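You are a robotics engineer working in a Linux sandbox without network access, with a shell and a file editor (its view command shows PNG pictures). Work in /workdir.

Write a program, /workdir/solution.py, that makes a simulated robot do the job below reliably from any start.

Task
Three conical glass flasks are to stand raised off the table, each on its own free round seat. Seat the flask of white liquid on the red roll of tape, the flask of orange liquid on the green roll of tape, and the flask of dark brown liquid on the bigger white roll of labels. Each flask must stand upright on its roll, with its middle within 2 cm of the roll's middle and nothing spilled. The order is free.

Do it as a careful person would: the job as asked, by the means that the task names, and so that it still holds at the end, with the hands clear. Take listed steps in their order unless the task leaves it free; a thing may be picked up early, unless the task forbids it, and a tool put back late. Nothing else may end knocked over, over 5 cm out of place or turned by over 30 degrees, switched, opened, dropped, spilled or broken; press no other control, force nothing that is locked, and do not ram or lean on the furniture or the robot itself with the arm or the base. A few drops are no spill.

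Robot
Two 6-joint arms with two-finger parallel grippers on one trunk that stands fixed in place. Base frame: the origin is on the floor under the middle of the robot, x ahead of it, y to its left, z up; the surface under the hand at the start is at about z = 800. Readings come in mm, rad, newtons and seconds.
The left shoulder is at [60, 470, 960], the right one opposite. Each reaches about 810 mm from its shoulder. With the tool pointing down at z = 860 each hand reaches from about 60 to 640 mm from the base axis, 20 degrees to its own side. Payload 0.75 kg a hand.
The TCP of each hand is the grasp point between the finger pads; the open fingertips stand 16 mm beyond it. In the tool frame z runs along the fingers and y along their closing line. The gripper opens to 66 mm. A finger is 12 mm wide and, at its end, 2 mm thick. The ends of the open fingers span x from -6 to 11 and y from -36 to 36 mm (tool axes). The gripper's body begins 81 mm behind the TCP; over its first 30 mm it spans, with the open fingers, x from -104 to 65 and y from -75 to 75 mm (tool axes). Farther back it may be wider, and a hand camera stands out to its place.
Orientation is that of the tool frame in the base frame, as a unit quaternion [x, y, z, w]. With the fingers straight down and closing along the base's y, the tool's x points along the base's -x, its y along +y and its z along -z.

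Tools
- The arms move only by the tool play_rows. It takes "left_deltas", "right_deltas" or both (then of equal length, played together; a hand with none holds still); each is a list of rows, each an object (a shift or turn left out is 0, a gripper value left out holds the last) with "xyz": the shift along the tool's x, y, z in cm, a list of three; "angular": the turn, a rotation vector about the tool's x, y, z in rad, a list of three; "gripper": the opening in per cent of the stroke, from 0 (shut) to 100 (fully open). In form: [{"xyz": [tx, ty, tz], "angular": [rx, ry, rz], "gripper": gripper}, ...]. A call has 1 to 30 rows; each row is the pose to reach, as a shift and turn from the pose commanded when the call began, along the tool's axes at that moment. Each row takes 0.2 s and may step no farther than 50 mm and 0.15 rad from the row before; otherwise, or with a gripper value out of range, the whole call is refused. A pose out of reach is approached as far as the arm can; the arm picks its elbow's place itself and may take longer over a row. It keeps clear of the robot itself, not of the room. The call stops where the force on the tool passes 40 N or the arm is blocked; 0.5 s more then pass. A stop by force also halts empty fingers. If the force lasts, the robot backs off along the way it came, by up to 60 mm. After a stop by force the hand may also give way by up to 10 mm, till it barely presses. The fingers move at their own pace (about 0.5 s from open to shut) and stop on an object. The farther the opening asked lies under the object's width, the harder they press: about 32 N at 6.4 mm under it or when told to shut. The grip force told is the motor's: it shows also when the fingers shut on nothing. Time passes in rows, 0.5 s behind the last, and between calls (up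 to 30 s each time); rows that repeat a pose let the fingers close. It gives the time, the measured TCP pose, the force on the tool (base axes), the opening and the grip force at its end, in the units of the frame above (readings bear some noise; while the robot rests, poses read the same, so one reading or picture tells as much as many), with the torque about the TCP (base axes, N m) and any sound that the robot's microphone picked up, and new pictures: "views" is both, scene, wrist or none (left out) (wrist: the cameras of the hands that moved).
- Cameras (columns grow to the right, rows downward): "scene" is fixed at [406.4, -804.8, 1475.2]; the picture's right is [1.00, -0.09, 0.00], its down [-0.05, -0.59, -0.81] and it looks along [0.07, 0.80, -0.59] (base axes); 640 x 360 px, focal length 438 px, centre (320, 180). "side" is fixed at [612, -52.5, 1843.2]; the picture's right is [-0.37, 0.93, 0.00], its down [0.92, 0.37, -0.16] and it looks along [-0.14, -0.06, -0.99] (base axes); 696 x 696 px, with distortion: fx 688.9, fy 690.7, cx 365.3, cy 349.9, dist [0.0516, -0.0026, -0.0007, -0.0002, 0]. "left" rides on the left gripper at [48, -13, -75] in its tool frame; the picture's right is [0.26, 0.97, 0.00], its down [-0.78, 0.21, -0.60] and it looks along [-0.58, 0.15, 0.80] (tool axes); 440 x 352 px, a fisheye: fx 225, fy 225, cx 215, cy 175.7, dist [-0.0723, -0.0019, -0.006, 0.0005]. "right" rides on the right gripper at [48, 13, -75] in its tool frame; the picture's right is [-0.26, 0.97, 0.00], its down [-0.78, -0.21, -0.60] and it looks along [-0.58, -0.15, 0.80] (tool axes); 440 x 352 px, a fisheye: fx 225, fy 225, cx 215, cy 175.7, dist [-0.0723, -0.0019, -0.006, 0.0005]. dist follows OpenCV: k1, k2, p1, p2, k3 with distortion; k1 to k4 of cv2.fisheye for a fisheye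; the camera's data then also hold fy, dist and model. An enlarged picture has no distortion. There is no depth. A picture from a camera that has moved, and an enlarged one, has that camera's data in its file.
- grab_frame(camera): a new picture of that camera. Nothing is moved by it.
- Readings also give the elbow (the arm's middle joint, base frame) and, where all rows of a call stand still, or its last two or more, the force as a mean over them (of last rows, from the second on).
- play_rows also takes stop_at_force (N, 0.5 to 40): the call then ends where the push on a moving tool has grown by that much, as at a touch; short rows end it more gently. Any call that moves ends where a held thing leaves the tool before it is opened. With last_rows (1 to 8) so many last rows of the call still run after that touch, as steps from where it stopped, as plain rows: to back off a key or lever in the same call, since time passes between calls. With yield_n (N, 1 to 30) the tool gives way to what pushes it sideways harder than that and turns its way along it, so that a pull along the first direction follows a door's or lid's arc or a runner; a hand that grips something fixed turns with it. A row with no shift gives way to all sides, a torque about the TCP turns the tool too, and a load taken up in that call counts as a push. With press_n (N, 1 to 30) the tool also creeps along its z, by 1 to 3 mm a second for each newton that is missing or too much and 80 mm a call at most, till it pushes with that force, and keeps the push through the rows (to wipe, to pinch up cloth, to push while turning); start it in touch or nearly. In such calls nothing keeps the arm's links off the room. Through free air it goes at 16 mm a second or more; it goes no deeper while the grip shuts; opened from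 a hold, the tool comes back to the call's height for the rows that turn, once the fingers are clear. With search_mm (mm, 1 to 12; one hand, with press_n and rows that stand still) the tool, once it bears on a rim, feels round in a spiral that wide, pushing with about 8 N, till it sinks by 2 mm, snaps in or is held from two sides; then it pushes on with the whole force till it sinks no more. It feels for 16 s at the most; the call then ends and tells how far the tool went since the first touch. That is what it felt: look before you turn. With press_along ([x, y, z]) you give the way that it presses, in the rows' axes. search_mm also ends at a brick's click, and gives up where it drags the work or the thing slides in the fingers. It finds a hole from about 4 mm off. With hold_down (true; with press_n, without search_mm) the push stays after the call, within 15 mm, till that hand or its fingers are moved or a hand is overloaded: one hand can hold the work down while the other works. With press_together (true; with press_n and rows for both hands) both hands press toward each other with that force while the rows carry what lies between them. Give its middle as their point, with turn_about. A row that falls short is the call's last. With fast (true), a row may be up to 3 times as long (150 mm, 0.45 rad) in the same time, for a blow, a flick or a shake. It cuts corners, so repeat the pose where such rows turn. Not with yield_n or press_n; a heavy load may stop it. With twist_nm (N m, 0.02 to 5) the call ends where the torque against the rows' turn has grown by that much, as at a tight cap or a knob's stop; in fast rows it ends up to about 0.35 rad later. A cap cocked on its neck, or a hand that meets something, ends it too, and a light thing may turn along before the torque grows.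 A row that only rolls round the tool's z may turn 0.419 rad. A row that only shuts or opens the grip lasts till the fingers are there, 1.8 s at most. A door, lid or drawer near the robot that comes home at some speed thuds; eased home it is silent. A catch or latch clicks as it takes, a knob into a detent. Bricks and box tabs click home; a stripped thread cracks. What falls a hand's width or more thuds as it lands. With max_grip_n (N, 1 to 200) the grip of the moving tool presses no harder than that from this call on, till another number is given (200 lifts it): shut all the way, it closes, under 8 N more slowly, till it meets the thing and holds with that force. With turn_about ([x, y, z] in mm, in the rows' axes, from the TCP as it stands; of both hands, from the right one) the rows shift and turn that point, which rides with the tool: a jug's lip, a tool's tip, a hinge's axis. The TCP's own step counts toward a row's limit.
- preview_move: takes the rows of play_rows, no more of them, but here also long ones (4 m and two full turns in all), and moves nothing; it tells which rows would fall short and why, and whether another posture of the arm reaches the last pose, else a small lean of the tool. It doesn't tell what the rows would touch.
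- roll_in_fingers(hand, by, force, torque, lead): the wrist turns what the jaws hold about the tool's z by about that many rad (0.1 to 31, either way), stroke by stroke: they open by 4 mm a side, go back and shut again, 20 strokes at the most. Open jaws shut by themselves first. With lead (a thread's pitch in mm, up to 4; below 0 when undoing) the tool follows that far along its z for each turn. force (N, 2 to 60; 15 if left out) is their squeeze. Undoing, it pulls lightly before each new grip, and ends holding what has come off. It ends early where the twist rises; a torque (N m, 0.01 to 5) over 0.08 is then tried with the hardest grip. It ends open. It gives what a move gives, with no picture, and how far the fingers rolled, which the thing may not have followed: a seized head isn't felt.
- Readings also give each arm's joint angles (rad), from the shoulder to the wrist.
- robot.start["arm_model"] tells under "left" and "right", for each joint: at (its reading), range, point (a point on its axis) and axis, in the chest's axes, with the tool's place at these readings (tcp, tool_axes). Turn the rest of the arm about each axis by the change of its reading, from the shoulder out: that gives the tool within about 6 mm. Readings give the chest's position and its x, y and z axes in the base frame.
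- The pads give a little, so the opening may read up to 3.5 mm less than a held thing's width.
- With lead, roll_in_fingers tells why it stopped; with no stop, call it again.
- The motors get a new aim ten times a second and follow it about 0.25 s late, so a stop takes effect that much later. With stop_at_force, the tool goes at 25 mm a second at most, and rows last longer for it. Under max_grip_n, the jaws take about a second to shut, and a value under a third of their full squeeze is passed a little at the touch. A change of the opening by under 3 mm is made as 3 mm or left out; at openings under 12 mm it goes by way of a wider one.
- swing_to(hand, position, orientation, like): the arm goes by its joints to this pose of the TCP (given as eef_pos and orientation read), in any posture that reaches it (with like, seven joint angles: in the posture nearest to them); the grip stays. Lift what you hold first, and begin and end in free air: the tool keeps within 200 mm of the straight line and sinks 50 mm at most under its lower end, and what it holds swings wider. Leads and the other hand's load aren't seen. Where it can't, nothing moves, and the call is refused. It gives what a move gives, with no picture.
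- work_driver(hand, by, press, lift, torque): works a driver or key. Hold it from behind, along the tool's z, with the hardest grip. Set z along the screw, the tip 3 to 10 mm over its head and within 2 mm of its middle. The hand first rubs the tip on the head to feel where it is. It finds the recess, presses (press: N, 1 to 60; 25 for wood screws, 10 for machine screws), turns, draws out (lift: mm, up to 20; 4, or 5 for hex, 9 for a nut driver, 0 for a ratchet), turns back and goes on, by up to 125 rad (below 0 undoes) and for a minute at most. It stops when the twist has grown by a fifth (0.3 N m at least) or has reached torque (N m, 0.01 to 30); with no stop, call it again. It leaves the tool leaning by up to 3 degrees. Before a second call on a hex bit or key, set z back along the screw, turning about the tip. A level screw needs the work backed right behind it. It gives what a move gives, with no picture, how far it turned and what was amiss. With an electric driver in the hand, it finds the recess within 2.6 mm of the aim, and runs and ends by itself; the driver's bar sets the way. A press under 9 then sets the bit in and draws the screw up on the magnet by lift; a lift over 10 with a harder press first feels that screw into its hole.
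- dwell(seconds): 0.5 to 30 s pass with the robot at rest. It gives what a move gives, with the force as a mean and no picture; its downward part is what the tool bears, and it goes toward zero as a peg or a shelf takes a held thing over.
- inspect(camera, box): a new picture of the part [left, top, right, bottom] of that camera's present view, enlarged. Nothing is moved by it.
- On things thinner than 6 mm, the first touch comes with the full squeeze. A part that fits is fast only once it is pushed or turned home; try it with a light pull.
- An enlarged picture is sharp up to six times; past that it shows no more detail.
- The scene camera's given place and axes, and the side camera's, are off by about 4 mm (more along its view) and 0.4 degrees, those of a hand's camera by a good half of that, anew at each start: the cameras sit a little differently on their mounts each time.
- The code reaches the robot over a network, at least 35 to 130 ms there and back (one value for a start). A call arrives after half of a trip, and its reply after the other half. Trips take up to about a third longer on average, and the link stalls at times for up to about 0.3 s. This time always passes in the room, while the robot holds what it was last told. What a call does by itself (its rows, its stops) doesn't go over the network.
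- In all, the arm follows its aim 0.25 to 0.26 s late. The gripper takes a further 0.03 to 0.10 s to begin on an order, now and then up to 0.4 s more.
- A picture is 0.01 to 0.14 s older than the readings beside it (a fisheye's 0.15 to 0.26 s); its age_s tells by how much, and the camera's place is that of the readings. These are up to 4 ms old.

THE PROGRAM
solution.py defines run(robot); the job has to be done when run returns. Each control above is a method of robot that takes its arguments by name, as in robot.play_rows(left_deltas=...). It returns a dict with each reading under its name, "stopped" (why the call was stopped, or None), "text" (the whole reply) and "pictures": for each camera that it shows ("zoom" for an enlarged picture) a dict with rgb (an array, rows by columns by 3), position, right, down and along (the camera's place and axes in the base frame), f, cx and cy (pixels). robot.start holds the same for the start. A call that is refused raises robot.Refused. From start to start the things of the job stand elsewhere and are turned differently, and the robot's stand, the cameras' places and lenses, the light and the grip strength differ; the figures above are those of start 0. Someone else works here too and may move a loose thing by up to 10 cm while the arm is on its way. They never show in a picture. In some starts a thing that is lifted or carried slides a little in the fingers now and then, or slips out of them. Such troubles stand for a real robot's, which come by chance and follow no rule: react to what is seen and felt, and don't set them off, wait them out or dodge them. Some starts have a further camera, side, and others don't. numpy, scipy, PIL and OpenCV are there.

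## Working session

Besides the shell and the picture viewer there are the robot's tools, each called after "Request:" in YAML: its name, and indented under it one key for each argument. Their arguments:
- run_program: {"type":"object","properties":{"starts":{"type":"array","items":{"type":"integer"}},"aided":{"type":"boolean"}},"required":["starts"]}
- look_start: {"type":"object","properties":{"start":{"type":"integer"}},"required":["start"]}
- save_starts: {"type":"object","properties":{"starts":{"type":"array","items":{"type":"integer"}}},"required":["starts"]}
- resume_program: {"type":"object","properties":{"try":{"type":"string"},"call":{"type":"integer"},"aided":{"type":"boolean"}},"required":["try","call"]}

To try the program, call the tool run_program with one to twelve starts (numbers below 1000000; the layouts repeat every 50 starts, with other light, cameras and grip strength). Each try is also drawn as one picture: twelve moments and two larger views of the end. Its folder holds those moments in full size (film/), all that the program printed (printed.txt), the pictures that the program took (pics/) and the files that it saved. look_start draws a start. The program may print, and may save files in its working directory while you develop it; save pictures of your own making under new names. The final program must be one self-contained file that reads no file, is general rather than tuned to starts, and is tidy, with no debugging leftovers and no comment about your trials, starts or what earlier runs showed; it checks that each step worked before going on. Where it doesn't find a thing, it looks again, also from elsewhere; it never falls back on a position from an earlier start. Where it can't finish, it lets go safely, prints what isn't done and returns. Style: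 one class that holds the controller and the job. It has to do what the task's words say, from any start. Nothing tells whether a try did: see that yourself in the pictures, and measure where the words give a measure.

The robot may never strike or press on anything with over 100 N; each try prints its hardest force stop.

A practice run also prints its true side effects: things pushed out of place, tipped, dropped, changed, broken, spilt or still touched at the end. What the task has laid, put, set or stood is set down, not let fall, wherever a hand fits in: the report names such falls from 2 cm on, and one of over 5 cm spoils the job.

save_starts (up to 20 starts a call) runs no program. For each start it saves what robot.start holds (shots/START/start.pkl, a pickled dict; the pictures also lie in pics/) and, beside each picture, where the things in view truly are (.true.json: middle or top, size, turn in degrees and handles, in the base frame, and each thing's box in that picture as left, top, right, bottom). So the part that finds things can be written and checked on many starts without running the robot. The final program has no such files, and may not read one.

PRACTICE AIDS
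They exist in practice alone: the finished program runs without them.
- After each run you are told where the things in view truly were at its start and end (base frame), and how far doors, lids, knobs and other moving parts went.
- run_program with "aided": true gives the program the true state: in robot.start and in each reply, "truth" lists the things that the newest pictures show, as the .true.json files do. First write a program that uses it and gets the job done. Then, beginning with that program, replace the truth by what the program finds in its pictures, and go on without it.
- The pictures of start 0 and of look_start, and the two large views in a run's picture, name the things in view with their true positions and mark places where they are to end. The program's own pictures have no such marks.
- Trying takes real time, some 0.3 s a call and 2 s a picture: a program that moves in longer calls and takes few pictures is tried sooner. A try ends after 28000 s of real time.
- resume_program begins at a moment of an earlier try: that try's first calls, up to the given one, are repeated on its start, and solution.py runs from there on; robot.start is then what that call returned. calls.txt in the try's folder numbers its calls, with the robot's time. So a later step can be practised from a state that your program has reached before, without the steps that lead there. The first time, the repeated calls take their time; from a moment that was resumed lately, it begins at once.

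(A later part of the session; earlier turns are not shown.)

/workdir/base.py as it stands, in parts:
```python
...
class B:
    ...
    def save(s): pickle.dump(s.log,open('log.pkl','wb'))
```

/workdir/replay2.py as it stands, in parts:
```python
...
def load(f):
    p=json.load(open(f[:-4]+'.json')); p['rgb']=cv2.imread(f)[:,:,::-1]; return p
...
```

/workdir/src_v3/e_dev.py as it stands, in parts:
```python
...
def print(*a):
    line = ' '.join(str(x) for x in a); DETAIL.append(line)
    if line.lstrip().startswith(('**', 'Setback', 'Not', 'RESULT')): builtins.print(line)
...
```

View /workdir/runs/025_start6636/film.png

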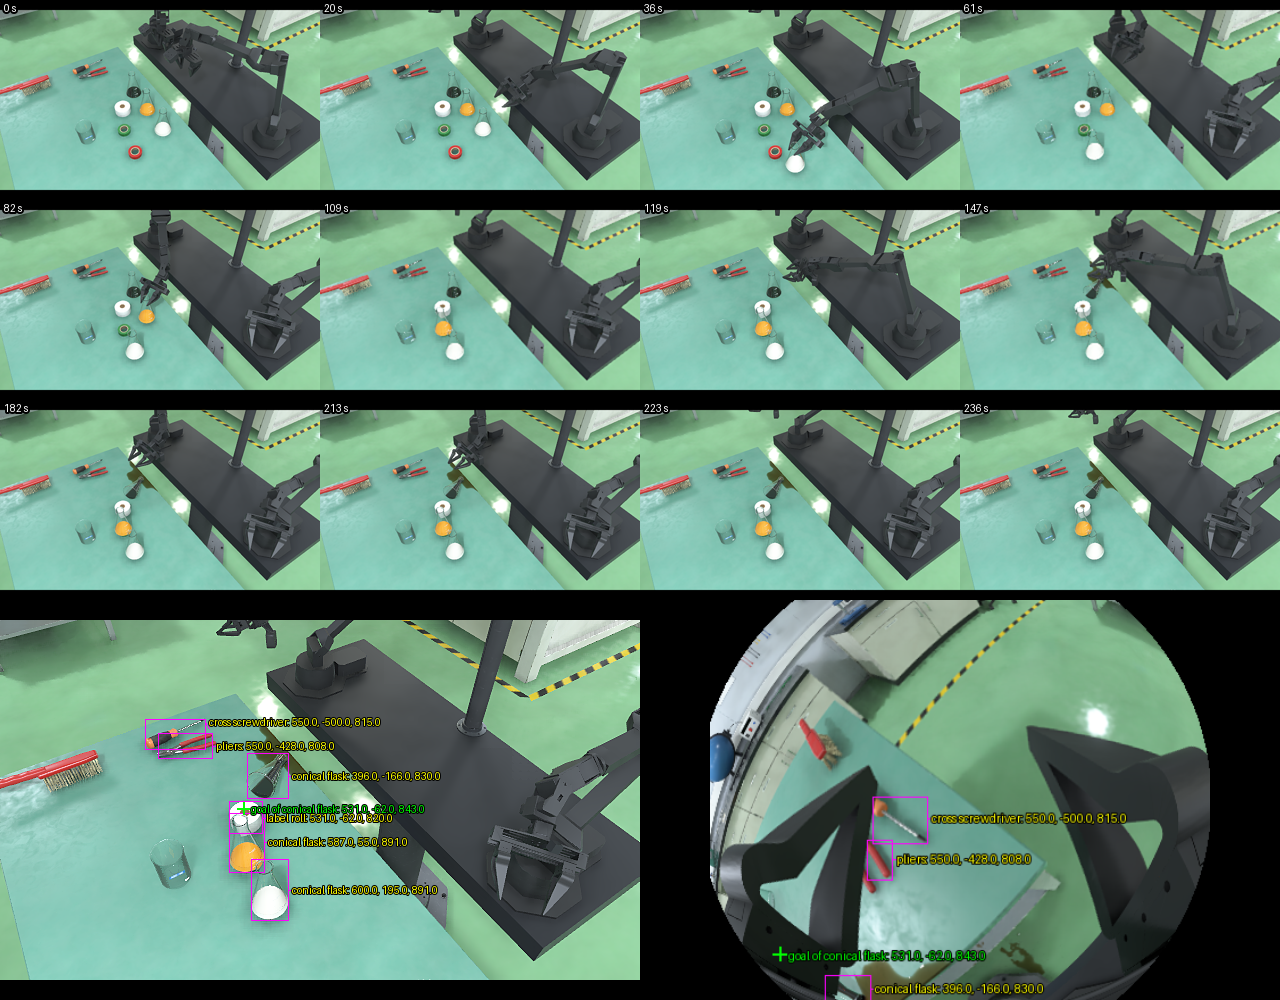

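```bash
cd /workdir && cat src/d_job*
```

```text
# ---------------------------------------------------------------- controller and job

class FlaskSeater:
    """Works with one hand at a time. A step that goes wrong raises RuntimeError."""

    def __init__(self, robot):
        self.robot = robot
        self.reading = robot.start
        chest = np.array(robot.start["chest position"])
        self.arms = {hand: read_arm(robot.start["arm_model"][hand], chest) for hand in OUTWARD}
        self.fixed = [camera for camera in ("side", "scene") if camera in robot.start["pictures"]]
        # The turn and shift from what each hand or fixed camera reports to the map.
        self.skew = {camera: np.zeros(6) for camera in [*OUTWARD, *self.fixed]}
        # How far each joint's aim has to run ahead of it, going down and going up.
        self.slack = {hand: np.zeros((2, 7)) for hand in OUTWARD}
        # The map: where the flasks and rolls stand, and how far the table is free of the rest.
        self.places, self.free = {}, None
        self.hand = self.aim = None
        # The flask in the hand, its foot and axis in the tool frame, and the way it came.
        self.held = self.hang = self.upright = self.trail = None
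        # The flasks that were lowered onto their seats and felt to rest there.
        self.rested = set()

    # ------------------------------------------------------------ moving

    def read_pose(self):
        return (np.array(self.reading[self.hand + "_eef_pos"]),
                Rotation.from_quat(self.reading[self.hand + "_orientation"]).as_matrix())

    def pose(self):
        """The hand's pose on the map."""
        (place, axes), skew = self.read_pose(), self.skew[self.hand]
        return place + skew[3:], turn(skew[:3]) @ axes

    def lead(self):
        """How far the joints' aims lie ahead of the joints."""
        places, axes = zip(self.read_pose(), self.aim)
        joints = arm_postures(self.arms[self.hand], np.array(places), np.array(axes))[0]
        return np.diff(np.unwrap(joints, axis=0), axis=0)[0]

    def swing(self, place, axes):
        like = arm_postures(self.arms[self.hand], place[None], axes[None])[0][0]
        self.aim = self.read_pose()
        self.reading = self.robot.swing_to(
            hand=self.hand, position=place.tolist(), like=like.tolist(),
            orientation=Rotation.from_matrix(axes).as_quat().tolist())
        self.aim = self.read_pose() if self.reading["stopped"] else (place, axes)

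    def play(self, aims, **extra):
        for first in range(0, len(aims), 30):
            part, (start, frame) = aims[first:first + 30], self.aim
            rows = [{"xyz": (frame.T @ (place - start) / 10).tolist(),
                     "angular": (frame.T @ turn_between(frame, axes)).tolist(), **extra}
                    for place, axes in part]
            self.reading = self.robot.play_rows(**{self.hand + "_deltas": rows})
            if self.reading["stopped"] or "out of reach" in self.reading["text"]:
                self.aim = self.read_pose()
                raise RuntimeError(self.reading["stopped"] or "a pose is out of reach")
            self.aim = part[-1]

    def glide(self, poses, step=15.0):
        """Move through poses on the map, with each joint's aim led by its slack."""
        arm, skew, slack = self.arms[self.hand], self.skew[self.hand], self.slack[self.hand]
        places, axes = between([self.pose(), *poses], step, step / 300)
        joints = arm_postures(arm, places - skew[3:], turn(-skew[:3]) @ axes)[0]
        joints = np.unwrap(joints, axis=0)
        moves, leads = np.diff(joints, axis=0), [self.lead()]
        down, up = 0.88 * slack + 0.12 * slack[::-1]
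        for move in moves:
            leads.append(np.clip(leads[-1], np.where(move > 0.002, up, -np.inf),
                                 np.where(move < -0.002, down, np.inf)))
        aims = zip(*arm_poses(arm, joints[1:] + leads[1:]))
        self.play(list(zip(*between([self.aim, *aims], 48.0, 0.145)))[1:])
        if step <= 15:
            last, lead = moves[-3:].sum(0), self.lead()
            slack[0] = np.where(last < -0.02, lead, np.minimum(slack[0], lead))
            slack[1] = np.where(last > 0.02, lead, np.maximum(slack[1], lead))

    def settle(self, pose, tolerance, check=None):
        """Go to a pose on the map, and make up for what the soft joints leave undone."""
        for _ in range(6):
            self.glide([pose])
            if check:
                check()
            if np.linalg.norm(self.pose()[0] - pose[0]) < tolerance:
                return
        if np.linalg.norm(self.pose()[0] - pose[0]) > 10:
            raise RuntimeError("the hand does not get to its place")

    def travel(self, place, axes):
        """Go to above a place, on the level that is clear of all things."""
        start, start_axes = self.pose()
        self.glide([(at_level(start, max(start[2], TRANSIT_Z)), start_axes),
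                    (at_level(place, TRANSIT_Z), axes)], 35.0)

    def grip(self, opening):
        self.play([self.aim] * 2, gripper=opening)

    def park_pose(self):
        side, shoulder = OUTWARD[self.hand], self.arms[self.hand]["shoulder"]
        place = at_level(shoulder + [260, 90 * side, 0], TRANSIT_Z)
        return place, grip_axes(0.6 * side, PITCHES[0])

    def park(self, hand):
        """Take a hand from its starting pose out of the cameras' way."""
        self.hand = hand
        place, axes = self.park_pose()
        self.swing(place + [0, -90 * OUTWARD[hand], 30], self.read_pose()[1])
        self.swing(place, axes)

    def take_up(self, hand):
        """Work with this hand from now on; it starts out parked."""
        self.hand = hand
        self.swing(*self.park_pose())

    # ------------------------------------------------------------ looking

    def view(self, camera):
        view = make_view(self.robot.grab_frame(camera=camera)["pictures"][camera])
        view["pivot"] = self.read_pose()[0] if camera == self.hand else view["place"]
        return skewed(view, self.skew[camera])

    def fixed_views(self):
        return [self.view(camera) for camera in self.fixed]

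    def tie(self, camera, view, sightings, doubt):
        """Correct a camera's skew, which is in doubt by that many mm, by things on the map."""
        sightings = [(name, seen) for name, seen in sightings if seen and seen["support"] > 0.4]
        spread = doubt * np.repeat([1 / 250 if camera == self.hand else 1 / 600, 1.0], 3)
        change, feet = tie_to_map(view["pivot"], sightings, self.places, spread)
        skew = self.skew[camera]
        skew[:3] = Rotation.from_matrix(turn(change[:3]) @ turn(skew[:3])).as_rotvec()
        skew[3:] += change[3:]
        return skewed(view, change), feet

    def spot(self, views, name, level, near, within):
        """Put a thing on the map if one of the views shows it there."""
        sightings = [seen for view in views if (seen := find(view, name, level, near, within))]
        if sightings:
            self.places[name] = max(sightings, key=lambda seen: (
                seen["merit"] - 2 * seen["ray"][2]
                + 2 * (near is not None and apart(seen["place"], near) < 15)))["place"]
        return bool(sightings)

    def seat_top(self, flask, places=None):
        seat = SEAT_OF[flask]
        return (places or self.places)[seat] + HEIGHT[seat] * UP

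    def survey(self, views):
        """Bring the map up to date; gives the things that are missing in the views."""
        before = dict(self.places)
        missing = {name for name in BODY if name != self.held
                   and not self.spot(views, name, TABLE_Z, self.places.get(name), MOVE_RANGE)}
        for flask, seat in SEAT_OF.items():
            if flask == self.held or seat not in self.places:
                continue
            # A flask may be on its seat if that is hidden, or too near to leave it room.
            top, hidden = self.seat_top(flask), seat in missing
            close = apart(self.places.get(flask, top), top) < (100 if hidden else 65)
            if (hidden if flask in missing else close) and self.spot(views, flask, top[2], top, 40):
                missing -= {flask, seat}
            elif close and self.held and flask in self.rested:
                # Half hidden by the arm, a seated flask can seem to stand behind its seat.
                self.places[flask] = before[flask]
        return missing

    def moved_since(self, places):
        return [name for name, place in places.items() if apart(self.places[name], place) > 12]

    def tie_fixed_cameras(self):
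        for camera, view in zip(self.fixed, self.fixed_views()):
            sightings = [(name, find(view, name, TABLE_Z)) for name in self.places]
            self.survey([self.tie(camera, view, sightings, 6.0)[0]])

    def look(self, doubt):
        """Tie the hand to the map by its camera; gives the view and the feet that it shows."""
        view = self.view(self.hand)
        covered = [SEAT_OF[name] for name, place in self.places.items() if place[2] > TABLE_Z]
        ranges = {name: np.linalg.norm(place - view["place"])
                  for name, place in self.places.items() if name not in covered}
        sightings = [(name, find(view, name, self.places[name][2], self.places[name],
                                 15 + doubt * (1 + distance / 150), 0.04 + doubt / 150))
                     for name, distance in ranges.items()]
        view, feet = self.tie(self.hand, view, sightings, doubt)
        sightings = [(name, trace(view, name, foot, 4.0, 0.04)) for name, foot in feet.items()]
        sightings += [(name, trace_rim(view, feet.get(name, self.places[name]), 14.0, 0.1))
                      for name in SEAT_OF if ranges.get(name, np.inf) < 330]
        return self.tie(self.hand, view, sightings, doubt)

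    def overlook(self, hand, across):
        self.take_up(hand)
        place = np.array([400.0, across * OUTWARD[hand], TRANSIT_Z])
        heading = bearing(self.arms[hand]["shoulder"], place) + 0.7 * OUTWARD[hand]
        self.travel(place, grip_axes(heading, PITCHES[0]))

    def search(self, missing):
        """Look with the hand cameras from several places; gives what stays missing."""
        for across, hand in itertools.product((0, 250), OUTWARD):
            if not missing:
                break
            if self.attempt(self.overlook, hand, across):
                missing = missing & self.survey([self.look(15.0)[0]])
            self.clear()
        return missing

    # ------------------------------------------------------------ planning

    def laden_room(self, hand, route, solids):
        poses = [(foot + GRIP_HEIGHT * UP, axes) for foot, axes in route]
        return path_room(self.arms[hand], self.skew[hand], poses, solids, laden=True)

    def goal(self, flask, places):
        """Where a flask is to stand: in its seat's middle, or a little off to make room."""
        top, shift = self.seat_top(flask, places), np.zeros(3)
        for other, seat in SEAT_OF.items():
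            if other != flask and {other, seat} <= places.keys():
                beside, share = (other, 1.0) if places[other][2] > TABLE_Z else (seat, 0.5)
                lack = max(2 * FLASK_RADIUS + 9 - apart(top, places[beside]), 0)
                shift += share * lack * ahead(bearing(places[beside], top))
        return top + shift * 9 / max(np.linalg.norm(shift), 9)

    def best_axes(self, hand, pitch, foot, solids, back):
        """The heading with most room to hold a flask at that place: its score and the axes."""
        arm, neck, found = self.arms[hand], foot + GRIP_HEIGHT * UP, []
        for offset in np.radians(np.arange(12, 80, 6)):
            axes = grip_axes(bearing(arm["shoulder"], neck) + OUTWARD[hand] * offset, pitch)
            poses = [(neck + CLEARANCE * UP, axes), (neck, axes), (neck - back * axes[:, 2], axes)]
            room = path_room(arm, self.skew[hand], poses, solids)
            found.append((min(room, 35.0) - 6 * abs(offset - 0.6), axes))
        return max(found, key=lambda option: option[0])

    def crossings(self, hand, foot, hover, axes, solids):
        """The places from which a flask can cross onto its seat, each with cost and room.

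        Along the closing line is best, for then the fingers keep a slipping flask upright.
        """
        for angle in np.radians(np.arange(0, 360, 15)):
            edge = hover + LAST_LOOK * ahead(bearing(hover, hover + axes[:, 2]) + angle)
            room = self.laden_room(hand, [(edge, axes), (hover, axes)], solids) + 7
            detour = apart(foot, edge) - apart(foot, hover)
            if room > 9:
                yield edge, 14 * np.cos(angle) ** 2 + 0.04 * detour, min(room, 25)

    def best_route(self, hand, pitch, foot, axes, flask, places):
        """The way of a held flask to beside its seat: its score, and feet with axes."""
        solids, goal = cylinders(places, but=flask), self.goal(flask, places)
        score, end_axes = self.best_axes(hand, pitch, goal, solids, WITHDRAWAL)
        best, mid_axes = (-np.inf, None), turn(turn_between(axes, end_axes) / 2) @ axes
        if score < 3:
            return best
        options = [(cost + toll + 0.06 * abs(bulge), room, edge, height, bulge)
                   for edge, cost, room
                   in self.crossings(hand, foot, goal + CLEARANCE * UP, end_axes, solids)
                   for height, toll in CARRY_OVER.items() for bulge in (0, -50, 50, -100, 100)]
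        for cost, room, edge, height, bulge in sorted(options, key=lambda option: option[0]):
            if room - cost <= best[0]:
                continue
            start, stop = (at_level(end, TABLE_Z + height + CLEARANCE) for end in (foot, edge))
            via = (start + stop) / 2 + bulge * ahead(bearing(start, stop) + np.pi / 2)
            route = [(start, axes), (via, mid_axes), (stop, end_axes), (edge, end_axes)]
            free = least_free(self.free, between([*route, (goal, end_axes)], 10.0, np.inf)[0])
            cost += np.clip(FLASK_RADIUS + 14 - free, 0, 30)
            room = min(room, self.laden_room(hand, route, solids))
            needed = np.clip(self.laden_room(hand, route[:1], solids) - 1, -3, 5)
            if room > needed and room - cost > best[0]:
                best = room - cost, route
        return best[0] + axes_merit(score), best[1]

    def plan_flask(self, flask, places):
        """The best way to take a flask for its seat: score, hand, pitch and axes."""
        solids, foot, plans = cylinders(places, but=flask), places[flask], [(-np.inf,)]
        for rank, pitch in enumerate(PITCHES):
            for hand in OUTWARD:
                score, axes = self.best_axes(hand, pitch, foot, solids, STANDOFF)
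                if score > 0:
                    route_score = self.best_route(hand, pitch, foot, axes, flask, places)[0]
                    plans.append((route_score + axes_merit(score) - rank, hand, pitch, axes))
            if max(plan[0] for plan in plans) > 10:
                break
        return max(plans, key=lambda plan: plan[0])

    def plan(self, flasks):
        """The flask to begin with so that all have most room, and its hand, pitch and axes."""
        plans, orders = {}, []
        for order in itertools.permutations(flasks):
            places, scores = dict(self.places), []
            for index, flask in enumerate(order):
                key = flask, frozenset(order[:index])
                if key not in plans:
                    plans[key] = self.plan_flask(flask, places)
                scores.append(plans[key][0])
                places[flask] = self.goal(flask, places)
            if scores and np.isfinite(scores[0]):
                scores = np.maximum(scores, -99)
                orders.append((scores.min() + 0.3 * scores.sum(), order[0]))
        if not orders:
            return None
        flask = max(orders)[1]
        return (flask, *plans[flask, frozenset()][1:])

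    # ------------------------------------------------------------ handling

    def sight_neck(self, flask, planned, doubt):
        feet = self.look(doubt)[1]
        if flask not in feet or apart(feet[flask], planned) > 15:
            raise RuntimeError(f"the {TITLE[flask]} is not where it was")
        self.places[flask] = feet[flask]
        return feet[flask] + GRIP_HEIGHT * UP

    def pick(self, flask, axes):
        """Close in on the neck in stages, looking before each, and grip it."""
        places, planned = dict(self.places), self.places[flask]
        self.travel(planned - STANDOFF * axes[:, 2], axes)
        for distance, doubt in ((STANDOFF, 15.0), (45.0, 6.0), (0.0, 4.0)):
            if distance:
                self.survey(self.fixed_views())
            if moved := self.moved_since(places):
                raise RuntimeError(f"the {TITLE[moved[0]]} has moved")
            neck = self.sight_neck(flask, planned, doubt)
            self.settle((neck - distance * axes[:, 2], axes), 3.5 + distance / 20)
        for _ in range(3):
            neck = self.sight_neck(flask, planned, 4.0)
            if np.linalg.norm(neck - self.pose()[0]) < 4.5:
                break
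            self.settle((neck, axes), 3.0)
        place, axes = self.pose()
        if np.linalg.norm(neck - place) > 8:
            raise RuntimeError("the fingers do not get round the neck")
        self.rested.discard(flask)
        self.held, self.upright, self.trail = flask, axes.T @ UP, [self.places[flask]]
        self.hang = axes.T @ (self.places[flask] - place) * [1, 0, 1]
        self.grip(0)
        self.check_hold()

    def holds(self):
        width = self.reading[self.hand + "_gripper_width"]
        return self.held is not None and NECK_WIDTHS[0] < width < NECK_WIDTHS[1]

    def foot(self):
        """Where the held flask's foot is."""
        place, axes = self.pose()
        return place + axes @ self.hang

    def holding(self, foot, axes):
        """The hand's pose that puts the held flask's foot there."""
        return foot - axes @ self.hang, axes

    def measure_hold(self):
        """See by its rim how the flask hangs in the fingers; gives how far it has slid down."""
        if not self.holds():
            raise RuntimeError("the fingers do not hold the neck")
        view, (place, axes) = self.view(self.hand), self.pose()
        up = axes @ self.upright
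        rim = trace_rim(view, place - (GRIP_HEIGHT + 11) * up, 18.0, 0.3, up)
        if rim and rim["support"] > 0.25:
            self.hang = axes.T @ (rim["foot"] - place)
        return -self.hang @ self.upright - GRIP_HEIGHT

    def check_hold(self):
        if self.measure_hold() > MOST_SLIDE:
            raise RuntimeError("the flask has slid in the fingers")

    def bring(self, foot, axes, tolerance=6.0):
        self.settle(self.holding(foot, axes), tolerance, self.check_hold)
        self.trail.append(foot)

    def watch(self):
        """Bring the map up to date, and correct the hand's skew by the flask that it holds."""
        views, foot = self.fixed_views(), self.foot()
        self.survey(views)
        for view in views:
            seen = find(view, self.held, foot[2], foot, 30)
            if seen and seen["support"] > 0.6:
                self.skew[self.hand][3:] += seen["ray"][2] ** 2 * (seen["place"] - foot)
                return

    def follow(self, route):
        """Bring the flask along a route and over its seat; False if a thing moves meanwhile."""
        places, (edge, axes) = dict(self.places), route[-1]
        for point in route[:-1]:
            self.bring(*point)
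            self.watch()
            if self.moved_since(places):
                return False
        hover = self.goal(self.held, self.places) + CLEARANCE * UP
        brink = BODY[SEAT_OF[self.held]][0][0] + FLASK_RADIUS
        self.settle(self.holding(edge, axes), 6.0)
        # The hold is checked halfway too, lest a flask that slips down shove its seat along.
        for distance, tolerance in ((brink + 9, 4.0), (brink / 2, 10.0), (0.0, 6.0)):
            self.bring(hover + distance * ahead(bearing(hover, edge)), axes, tolerance)
        self.watch()
        return not self.moved_since(places)

    def carry(self, flask, pitch):
        """Get the flask over its seat, by a new route whenever needed; gives the hand's axes."""
        for _ in range(4):
            _, route = self.best_route(self.hand, pitch, self.foot(), self.pose()[1],
                                       flask, self.places)
            if route is None:
                raise RuntimeError(f"there is no way to the {TITLE[SEAT_OF[flask]]}")
            if self.follow(route):
                return route[-1][1]
        raise RuntimeError("the things do not stay in place")

    def lower(self, level):
        """Lower the flask in small steps until it is borne, which should be near that level."""
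        foot, axes = self.foot(), self.pose()[1]
        if foot[2] > level + 10:
            self.glide([self.holding(at_level(foot, level + 8), axes)])
        free_aim, stalls = self.aim, 0
        while stalls < (2 if self.foot()[2] < level + 6 else 4):
            before = self.foot()[2]
            if before < level - 10:
                raise RuntimeError("nothing bears the flask")
            self.glide([self.holding(at_level(foot, before - 4), axes)])
            stalls = stalls + 1 if before - self.foot()[2] < 1.2 else 0
            if not stalls:
                free_aim = self.aim
        self.play([free_aim])

    def let_go(self, level):
        if self.held:
            self.places[self.held], self.held = at_level(self.foot(), level), None
        self.grip(100)

    def set_down(self, spot, axes):
        if apart(self.foot(), spot) > 4:
            self.settle(self.holding(spot + CLEARANCE * UP, axes), 4.0)
        self.lower(spot[2])
        self.measure_hold()
        if self.foot()[2] > spot[2] + 12:
            raise RuntimeError("the flask meets something too high")
        self.rested.add(self.held)
        self.let_go(spot[2])

    def put_aside(self):
        """Stand the held flask on the table where it is, or else back along the way it came."""
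        self.measure_hold()
        solids, axes = cylinders(self.places, but=self.held), self.pose()[1]
        way, _ = between([(foot, axes) for foot in [self.foot(), *self.trail[::-1]]], 15.0, np.inf)
        level = self.trail[0][2]
        for index, spot in enumerate(way):
            gap = least_gap(at_level(spot, TABLE_Z), solids, FLASK_RADIUS, HEIGHT[self.held])
            if gap > 12 or spot[2] < TABLE_Z + HEIGHT["red"] / 2:
                way, level = way[:index + 1], TABLE_Z
                break
        if apart(way[0], way[-1]) > 8:
            height = max(way[:, 2].max(), self.trail[-1][2])
            self.settle(self.holding(at_level(way[0], height), axes), 5.0)
            self.glide([self.holding(at_level(spot, height), axes) for spot in way])
        self.lower(level)
        self.let_go(level)

    def withdraw(self):
        self.let_go(TABLE_Z)
        if self.reading[self.hand + "_gripper_width"] < NECK_WIDTHS[1] + 10:
            raise RuntimeError("the fingers have not opened")
        place, axes = self.pose()
        if place[2] < TRANSIT_Z - 50:
            self.glide([(place - WITHDRAWAL * axes[:, 2], axes)])
        self.travel(*self.park_pose())

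    def clear(self):
        """Put down what the hand still holds, and take the hand out of the way."""
        for put_down in (self.put_aside, self.put_aside, lambda: self.lower(TABLE_Z)):
            if self.held:
                self.reading = self.robot.dwell(seconds=0.5)
            if self.holds():
                self.attempt(put_down)
        for _ in range(3):
            if self.attempt(self.withdraw):
                return

    # ------------------------------------------------------------ the job

    def attempt(self, step, *arguments):
        """Do a step; a setback in it is told and gives False."""
        try:
            step(*arguments)
        except (RuntimeError, ValueError, self.robot.Refused) as trouble:
            print(f"Setback of the {self.hand} hand: {trouble}")
            return False
        return True

    def seat(self, flask, hand, pitch, axes):
        self.take_up(hand)
        self.pick(flask, axes)
        axes = self.carry(flask, pitch)
        self.set_down(self.goal(flask, self.places), axes)

    def unseated(self, missing):
        """The flasks that are not both felt and seen to stand well on their seats."""
        return [flask for flask, seat in SEAT_OF.items()
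                if flask not in self.rested or {flask, seat} & missing
                or self.places[flask][2] == TABLE_Z
                or apart(self.places[flask], self.places[seat]) > WELL_SEATED]

    def run(self):
        for hand in OUTWARD:
            self.attempt(self.park, hand)
        self.tie_fixed_cameras()
        patience = dict.fromkeys(SEAT_OF, PATIENCE)
        while True:
            views = self.fixed_views()
            missing = self.search(self.survey(views))
            self.free = free_table(views[0], self.places)
            undone = self.unseated(missing)
            plan = self.plan([flask for flask in undone
                              if patience[flask] > 0 and not {flask, SEAT_OF[flask]} & missing])
            if plan is None:
                break
            self.trail = None
            self.attempt(self.seat, *plan)
            self.clear()
            patience[plan[0]] -= 1 if self.trail else 3
        for flask in undone:
            print(f"Not done: the {TITLE[flask]} is not seated on the {TITLE[SEAT_OF[flask]]}.")
        if not undone:
            print("All three flasks are seated.")


def run(robot):
    FlaskSeater(robot).run()
```

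```bash
cd /workdir && cut -c1-260 runs/025_start6636/calls.txt | sed -n 120,215p; ls runs/025_start6636/pics | grep png | tr '\n' ' '
```

```text
120 110.6 s swing_to
121 115.2 s play_rows
122 115.3 s grab_frame
123 115.5 s grab_frame
124 116.2 s grab_frame
125 118.9 s play_rows
126 119.0 s grab_frame
127 119.2 s grab_frame
128 119.8 s grab_frame
129 121.4 s play_rows
130 121.5 s grab_frame
131 123.2 s play_rows
132 123.3 s grab_frame
133 124.7 s play_rows
134 124.9 s grab_frame
135 126.0 s play_rows
136 126.1 s grab_frame
137 127.2 s play_rows
138 127.3 s grab_frame
139 127.5 s grab_frame
140 127.7 s grab_frame
141 129.1 s play_rows
142 129.2 s grab_frame
143 129.4 s grab_frame
144 129.6 s grab_frame
145 131.1 s play_rows
146 131.2 s grab_frame
147 131.4 s grab_frame
148 131.6 s grab_frame
149 133.5 s play_rows
150 134.6 s play_rows
151 134.7 s grab_frame
152 135.6 s play_rows
153 135.8 s grab_frame
154 137.8 s play_rows
155 137.9 s grab_frame
156 139.1 s dwell
157 139.2 s grab_frame
158 141.1 s play_rows
159 142.2 s dwell
160 143.4 s dwell
161 145.3 s play_rows
162 146.8 s play_rows
163 151.7 s play_rows
164 151.8 s grab_frame
165 152.0 s grab_frame
166 154.9 s swing_to
167 158.6 s play_rows
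168 158.7 s grab_frame
169 158.9 s grab_frame
170 159.5 s grab_frame
171 161.9 s play_rows
172 162.1 s grab_frame
173 162.2 s grab_frame
174 162.8 s grab_frame
175 164.8 s play_rows
176 165.0 s grab_frame
177 166.8 s play_rows
178 166.9 s grab_frame
179 168.1 s play_rows
180 169.8 s play_rows
181 174.3 s play_rows
182 174.4 s grab_frame
183 174.6 s grab_frame
184 177.9 s swing_to
185 181.6 s play_rows
186 181.7 s grab_frame
187 181.9 s grab_frame
188 182.7 s grab_frame
189 185.0 s play_rows
190 185.1 s grab_frame
191 185.3 s grab_frame
192 186.0 s grab_frame
193 187.2 s play_rows
194 188.6 s play_rows
195 192.6 s play_rows
196 192.7 s grab_frame
197 192.9 s grab_frame
198 196.1 s swing_to
199 199.6 s play_rows
200 199.7 s grab_frame
201 199.9 s grab_frame
202 200.5 s grab_frame
203 201.6 s play_rows
204 205.3 s play_rows
205 205.4 s grab_frame
206 205.6 s grab_frame
207 208.8 s swing_to
208 212.4 s play_rows
209 212.6 s grab_frame
210 212.7 s grab_frame
211 213.5 s grab_frame
212 215.3 s play_rows
213 215.4 s grab_frame
214 215.6 s grab_frame
215 216.2 s grab_frame
000_left.png 000_right.png 000_scene.png 000_side.png 006_side.png 007_scene.png 008_side.png 009_scene.png 012_side.png 014_scene.png 015_left.png 017_side.png 018_scene.png 019_left.png 021_left.png 023_left.png 026_left.png 028_left.png 030_left.png 031_side.png 032_scene.png 034_left.png 035_side.png 036_scene.png 038_left.png 039_side.png 040_scene.png 043_left.png 045_left.png 048_left.png 049_side.png 050_scene.png 056_left.png 063_side.png 064_scene.png 068_side.png 069_scene.png 070_right.png 072_side.png 073_scene.png 074_right.png 077_right.png 080_right.png 085_right.png 088_right.png 090_right.png 092_right.png 093_side.png 094_scene.png 096_right.png 097_side.png 098_scene.png 100_right.png 101_side.png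 102_scene.png 106_right.png 108_right.png 111_right.png 112_side.png 113_scene.png 124_right.png 131_side.png 132_scene.png 136_side.png 137_scene.png 138_left.png 140_side.png 141_scene.png 142_left.png 144_left.png 146_left.png 148_left.png 151_left.png 153_left.png 154_side.png 155_scene.png 157_left.png 158_side.png 159_scene.png 161_left.png 162_side.png 163_scene.png 166_left.png 168_left.png 170_left.png 173_left.png 181_side.png 182_scene.png 185_side.png 186_scene.png 187_right.png 189_side.png 190_scene.png 191_right.png 193_right.png 195_right.png 200_side.png 201_scene.png 204_side.png 205_scene.png 206_right.png 208_side.png 209_scene.png 210_right.png 214_side.png 215_scene.png 218_side.png 219_scene.png 220_right.png 223_side.png 224_scene.png 227_side.png 228_scene.png 229_right.png 231_side.png 232_scene.png 233_right.png 237_side.png 238_scene.png 241_side.png 242_scene.png 243_right.png 246_side.png 247_scene.png 
```

```bash
cd /workdir && cat src/a_head*; cat build.sh; cat src/e_dev.py
```

```text
"""Seat three conical flasks on their rolls.

Each flask is taken by the neck from the side, with the hand camera on top. The fixed
cameras map the table, and the hand camera ties the soft arm to that map.
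Lengths are in mm, angles in rad, and a thing's place is the middle of its foot.
"""
import itertools

import cv2
import numpy as np
from scipy.optimize import least_squares
from scipy.spatial.transform import Rotation

SEAT_OF = {"white": "red", "orange": "green", "dark": "label"}
TITLE = {"white": "flask of white liquid", "orange": "flask of orange liquid",
         "dark": "flask of dark brown liquid", "red": "red tape", "green": "green tape",
         "label": "label roll"}
OUTWARD = {"left": 1.0, "right": -1.0}
UP = np.array([0.0, 0.0, 1.0])
TABLE_Z = 800.0

# Bodies as stacks of cylinders: radius, bottom, top.
FLASK_RADIUS = 42
FLASK_BODY = [(FLASK_RADIUS, 0, 25), (38, 25, 50), (32, 50, 75), (26, 75, 100), (20, 100, 145)]
BODY = {"white": FLASK_BODY, "orange": FLASK_BODY, "dark": FLASK_BODY,
        "red": [(31, 0, 19)], "green": [(31, 0, 19)], "label": [(40, 0, 40)]}
HEIGHT = {name: body[-1][2] for name, body in BODY.items()}

# The open hand as balls in the tool frame: x, y, z, radius.
HAND_BALLS = np.array(
    [(2, side * y, z, r) for side in (1, -1)
     for y, z, r in ((35, 8, 9), (40, -20, 13), (48, -52, 20))]
    + [(0, y, -98, 28) for y in (-52, -26, 0, 26, 52)]
    + [(50, 0, -82, 24), (-50, 0, -102, 28), (-80, 0, -102, 33),
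       (0, 0, -145, 38), (0, 0, -200, 40)], float)
FOREARM_RADIUS = 35.0

GRIP_HEIGHT = 121.0     # of the grip above the flask's foot
NECK_WIDTHS = (27, 41)  # what the gripper may read on a neck
MOST_SLIDE = 8.0        # a flask that slides farther in the fingers is gripped anew
STANDOFF = 100.0        # where the straight way in to a neck begins
WITHDRAWAL = 60.0       # the straight way out
CLEARANCE = 16.0        # under a carried flask
LAST_LOOK = 108.0       # a carried flask stops this short of its seat, to leave it in view
TRANSIT_Z = 1100.0
MOVE_RANGE = 135.0      # how far from its last place a thing is looked for first
WELL_SEATED = 14.0
PITCHES = np.radians([30, 38, 20, 10])
# Heights that a flask may be carried over, and their costs: a low flask cannot fall far.
CARRY_OVER = {0: 0, HEIGHT["red"]: 8, HEIGHT["label"]: 20, HEIGHT["white"]: 45}
PATIENCE = 15           # attempts for each flask; one that ends without a grip counts thrice
#!/bin/sh
# ./build.sh [dev|noside] [slip|move]
cat src/a_head.py src/b_geom.py src/c_vis.py src/d_job.py > solution.py
[ -n "$1" ] && cat src/e_dev.py >> solution.py
[ "$1" = noside ] && sed -i 's/^NO_SIDE = False/NO_SIDE = True/' solution.py
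[ -n "$2" ] && sed -i "s/^INJECT = ''/INJECT = '$2'/" solution.py
python -m py_compile solution.py


# ---- dev only
import pickle, time
from scipy.optimize import linear_sum_assignment
np.set_printoptions(precision=1, suppress=True, linewidth=220)
NO_SIDE = False
INJECT = ''
RNG = np.random.default_rng()
import builtins
DETAIL = []; LEADS = []
def print(*a):
    line = ' '.join(str(x) for x in a); DETAIL.append(line)
    if line.lstrip().startswith(('**', 'Setback', 'Not', 'RESULT')): builtins.print(line)
KIND = {'conical flask': ['dark', 'orange', 'white'], 'insulating tape': ['green', 'red'], 'label roll': ['label']}
class Spy:
    def __init__(self, robot):
        self.r = robot; self.start = robot.start; self.Refused = robot.Refused; self.T = {}; self.tilt = {}; self.job = None; self.clock = 0; self.log = []; self.other = {}
        self.fresh = set()
        self.note(robot.start)
    def note(self, rep):
        self.clock = rep.get('clock', self.clock); j = self.job
        th = rep.get('truth') or []
        for kind, names in KIND.items():
            ts = [t for t in th if t['name'] == kind]
            if not ts: continue
            feet = []
            for t in ts:
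                c = np.array(t['centre'], float); feet.append(np.array([c[0], c[1], c[2] - (72 if 'flask' in kind else t['size'][2] / 2)]))
            if names[0] not in self.T:
                if len(ts) == len(names):
                    for n, f in zip(names, sorted(feet, key=lambda f: f[1])): self.T[n] = f
                continue
            ref = [j.foot() if j and j.held == n else self.T[n] for n in names]
            D = np.array([[np.sqrt(apart(a, b)) for a in ref] for b in feet])
            for i, k in zip(*linear_sum_assignment(D)):
                n = names[k]
                if j and n != j.held and n != getattr(j, 'just', None) and np.linalg.norm(self.T[n] - feet[i]) > 6:
                    print(f'  ** MOVED {n} {self.T[n]} -> {feet[i]} tilt {ts[i]["tilt"]} t {self.clock} tcp {j.read_pose()[0]} dist {np.linalg.norm(j.read_pose()[0] - self.T[n]):.0f} held {j.held}')
                self.T[n] = feet[i]; self.tilt[n] = ts[i]['tilt']; self.fresh.add(n)
        for t in th:
            if t['name'] not in KIND and 'centre' in t:
                o = self.other.setdefault(t['name'], t['centre'])
                if np.linalg.norm(np.subtract(o, t['centre'])) > 4: print('  ** OTHER MOVED', t['name'], o, t['centre'], self.clock); self.other[t['name']] = t['centre']
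    def __getattr__(self, name):
        def call(**kw):
            rep = getattr(self.r, name)(**kw); self.note(rep); j = self.job
            if name in ('grab_frame', 'inspect'):
                self.log.append(dict(cam=kw['camera'], pic=next(iter(rep['pictures'].values())), hand=j.hand, read=j.read_pose(), skew={k: v.copy() for k, v in j.skew.items()},
                                     places=dict(j.places), T=dict(self.T), tilt=dict(self.tilt), held=j.held, hang=j.hang, upright=j.upright, clock=self.clock, stage=j.stage))
            else:
                self.fresh = set()
                odd = [(k, rep[k]) for k in rep if k not in self.start and k not in ('pictures', 'truth') and 'allow a turn' not in k and 'mean force' not in k and 'so far' not in k]
                if rep['stopped'] or odd: print('  ** STOP', self.clock, rep['stopped'], odd)
            return rep
        return call
class Dev(FlaskSeater):
    stage = ''
    def err(self, n):
        return self.places[n] - self.robot.T[n] if n in self.robot.T and n in self.places else None
    def plan(self, flasks):
        if INJECT == 'move' and flasks and len(flasks) not in self.injected:
            self.injected += (len(flasks),); f = super().plan(flasks)[0]; n = RNG.choice([f, SEAT_OF[f]])
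            for _ in range(99):
                q = self.places[n] + RNG.uniform(20, 100) * ahead(RNG.uniform(0, 7))
                if least_gap(q, self.obstacles(n), 42, 100) > 15 and 380 < q[0] < 700: self.places[n] = q; print('  ** INJECT move', n, q - self.robot.T[n]); break
        t = time.process_time(); p = super().plan(flasks); self.just = None
        print('MAP', ' '.join(f'{n}{self.places[n].round()}' + (f'e{self.err(n)[:2].round()}' if self.robot.T else '') for n in self.places).replace('.', ''))
        if p: print('PLAN', p[0], p[1], 'pitch', round(np.degrees(p[2])), 'head', round(np.degrees(bearing([0, 0], p[3][:, 2]))), 't', self.robot.clock, 'cpu %.1f' % (time.process_time() - t))
        return p
    def survey(self, views):
        m = super().survey(views)
        if m and not self.held: print('  missing', m)
        self.last_missing = m
        return m
    def look(self, doubt):
        self.stage = 'look'; v, feet = super().look(doubt); s = self.skew[self.hand]
        print(f'  look {doubt:.0f} rot', np.degrees(s[:3]), 'shift', s[3:], ' '.join(f'{n}:{apart(f, self.places[n]):.0f}' for n, f in feet.items()))
        self.stage = ''
        return v, feet
    def settle(self, pose, tol, check=None):
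        self.errs = []; self.quiet = True
        try: super().settle(pose, tol, check)
        finally: self.quiet = False; print('  settle', *self.errs)
    quiet = False
    def glide(self, poses, step=15.0):
        q0 = np.array(self.reading[self.hand + '_joint angles']); l0 = self.lead()
        super().glide(poses, step)
        LEADS.append(dict(hand=self.hand, q0=q0, q=np.array(self.reading[self.hand + '_joint angles']), l0=l0, lead=self.lead(), held=self.held, step=step, stage=self.stage, err=self.pose()[0] - poses[-1][0], slack=self.slack[self.hand].copy()))
        e = self.pose()[0] - poses[-1][0]
        if self.quiet: self.errs.append(e)
        elif self.stage == 'down': self.zs.append(self.foot()[2])
        elif step <= 15: print('  glide', e)
    def measure_hold(self):
        h0 = self.hang; out = super().measure_hold(); self.just = self.held
        neck = self.hang + GRIP_HEIGHT * self.upright
        if np.linalg.norm(h0 - self.hang) > 7: print('  ** SLID', self.held, self.hang - h0, 't', self.robot.clock)
        print('  hold w', self.reading[self.hand + '_gripper_width'], 'neck', neck, 'NO RIM' if h0 is self.hang else '', 'slid %.1f' % np.linalg.norm(h0 - self.hang), 'foot', self.foot(), 't', self.robot.clock, *(('zerr %.1f' % (self.foot() - self.robot.T[self.held])[2], 'tilt', self.robot.tilt[self.held]) if self.held in self.robot.fresh else ()))
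        return out
    def moved_since(self, places):
        m = super().moved_since(places)
        for n in m: print('  ** MAP JUMP', n, places[n], '->', self.places[n], 'err', self.err(n), 't', self.robot.clock)
        return m
    injected = ()
    def play(self, aims, **extra):
        if self.inject is not None and not extra:
            k, self.inject = self.inject, None; (start, frame) = self.aim
            w = self.reading[self.hand + '_gripper_width']
            aims = list(aims); aims = ([self.aim] if k == 0 else []) + aims + [aims[-1]] * (len(aims) < 4)
            rows = [{"xyz": (frame.T @ (p - start) / 10).tolist(), "angular": (frame.T @ turn_between(frame, a)).tolist(), 'gripper': (w + 6) / .66 if i < 2 else 0} for i, (p, a) in enumerate(aims)]
            self.reading = self.robot.play_rows(**{self.hand + "_deltas": rows})
            if self.reading['stopped']: self.aim = self.read_pose(); raise RuntimeError(self.reading['stopped'])
            self.aim = aims[-1]; return
        super().play(aims, **extra)
    inject = None
    def bring(self, foot, axes, tolerance=6.0):
        d = apart(foot, self.goal(self.held, self.places)); n = self.injected.count(self.held)
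        if INJECT == 'slip' and n == 0 and d < 1:
            self.injected += (self.held,); self.inject = 1; print('  ** INJECT slip', self.held, 'to', round(d), 'row', self.inject, 't', self.robot.clock)
        super().bring(foot, axes, tolerance)
    def watch(self):
        f0 = self.foot(); super().watch(); T = self.robot.T; s = SEAT_OF[self.held]
        print('    follow', self.foot() - f0, 'missing', self.last_missing or '', *(('rel err', self.foot() - T[self.held] - self.err(s), 'tilt', self.robot.tilt[self.held]) if self.held in self.robot.fresh else ()))
    def lower(self, level):
        self.zs = []; self.stage = 'down'
        try: super().lower(level)
        finally: self.stage = ''; print('  down', np.array(self.zs) - level, 'xy', (self.foot() - self.seat_top(self.held))[:2])
def run(robot):
    spy = Spy(robot); job = Dev(spy); spy.job = job
    if NO_SIDE: job.fixed = ['scene']
    try: job.run()
    finally:
        pickle.dump(spy.log, open('log.pkl', 'wb')); pickle.dump(LEADS, open('leads.pkl', 'wb'))
        if spy.T: print('RESULT', *[f'{f}: {apart(spy.T[f], spy.T[s]):.0f} (est {apart(job.places[f], job.places[s]):.0f}) z {spy.T[f][2] - 800:.0f} tilt {spy.tilt[f]};' for f, s in SEAT_OF.items()], 't', spy.clock)
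        open('detail.txt', 'w').write('\n'.join(DETAIL))
```

```bash
cd /workdir && python -c "
from PIL import Image, ImageDraw
import json
d='runs/025_start6636/pics/'
n=['151_left','153_left','157_left','161_left','166_left','168_left','170_left','173_left']
W=Image.new('RGB',(440*4,352*2))
for i,k in enumerate(n):
    im=Image.open(d+k+'.png').convert('RGB'); ImageDraw.Draw(im).text((4,4),k,fill='yellow'); W.paste(im,(440*(i%4),352*(i//4)))
    j=json.load(open(d+k+'.json')); print(k,j.get('position'),j.get('along'))
W.save('/tmp/f6636.png')
n=['154_side','158_side','162_side','181_side']
W=Image.new('RGB',(696*2,696*2))
for i,k in enumerate(n):
    im=Image.open(d+k+'.png').convert('RGB'); ImageDraw.Draw(im).text((4,4),k,fill='yellow'); W.paste(im,(696*(i%2),696*(i//2)))
W.save('/tmp/f6636s.png')
"; head -5 runs/025_start6636/calls.txt
```

```text
151_left [408.9, -106.9, 1000.8] [0.1857, -0.3486, -0.9187]
153_left [410.4, -106.1, 1014.0] [0.2016, -0.3601, -0.9109]
157_left [418.0, -97.1, 1019.7] [0.2378, -0.3535, -0.9047]
161_left [424.9, -87.7, 1017.5] [0.2773, -0.3347, -0.9006]
166_left [437.7, -77.8, 1051.5] [0.2649, -0.3217, -0.909]
168_left [437.8, -76.8, 1055.4] [0.2663, -0.3321, -0.9049]
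170_left [475.8, -44.8, 1059.3] [0.2666, -0.3373, -0.9029]
173_left [475.8, -44.6, 1059.5] [0.2654, -0.3357, -0.9038]
1 2.0 s swing_to
2 4.4 s swing_to
3 6.4 s swing_to
4 8.8 s swing_to
5 8.9 s grab_frame
```

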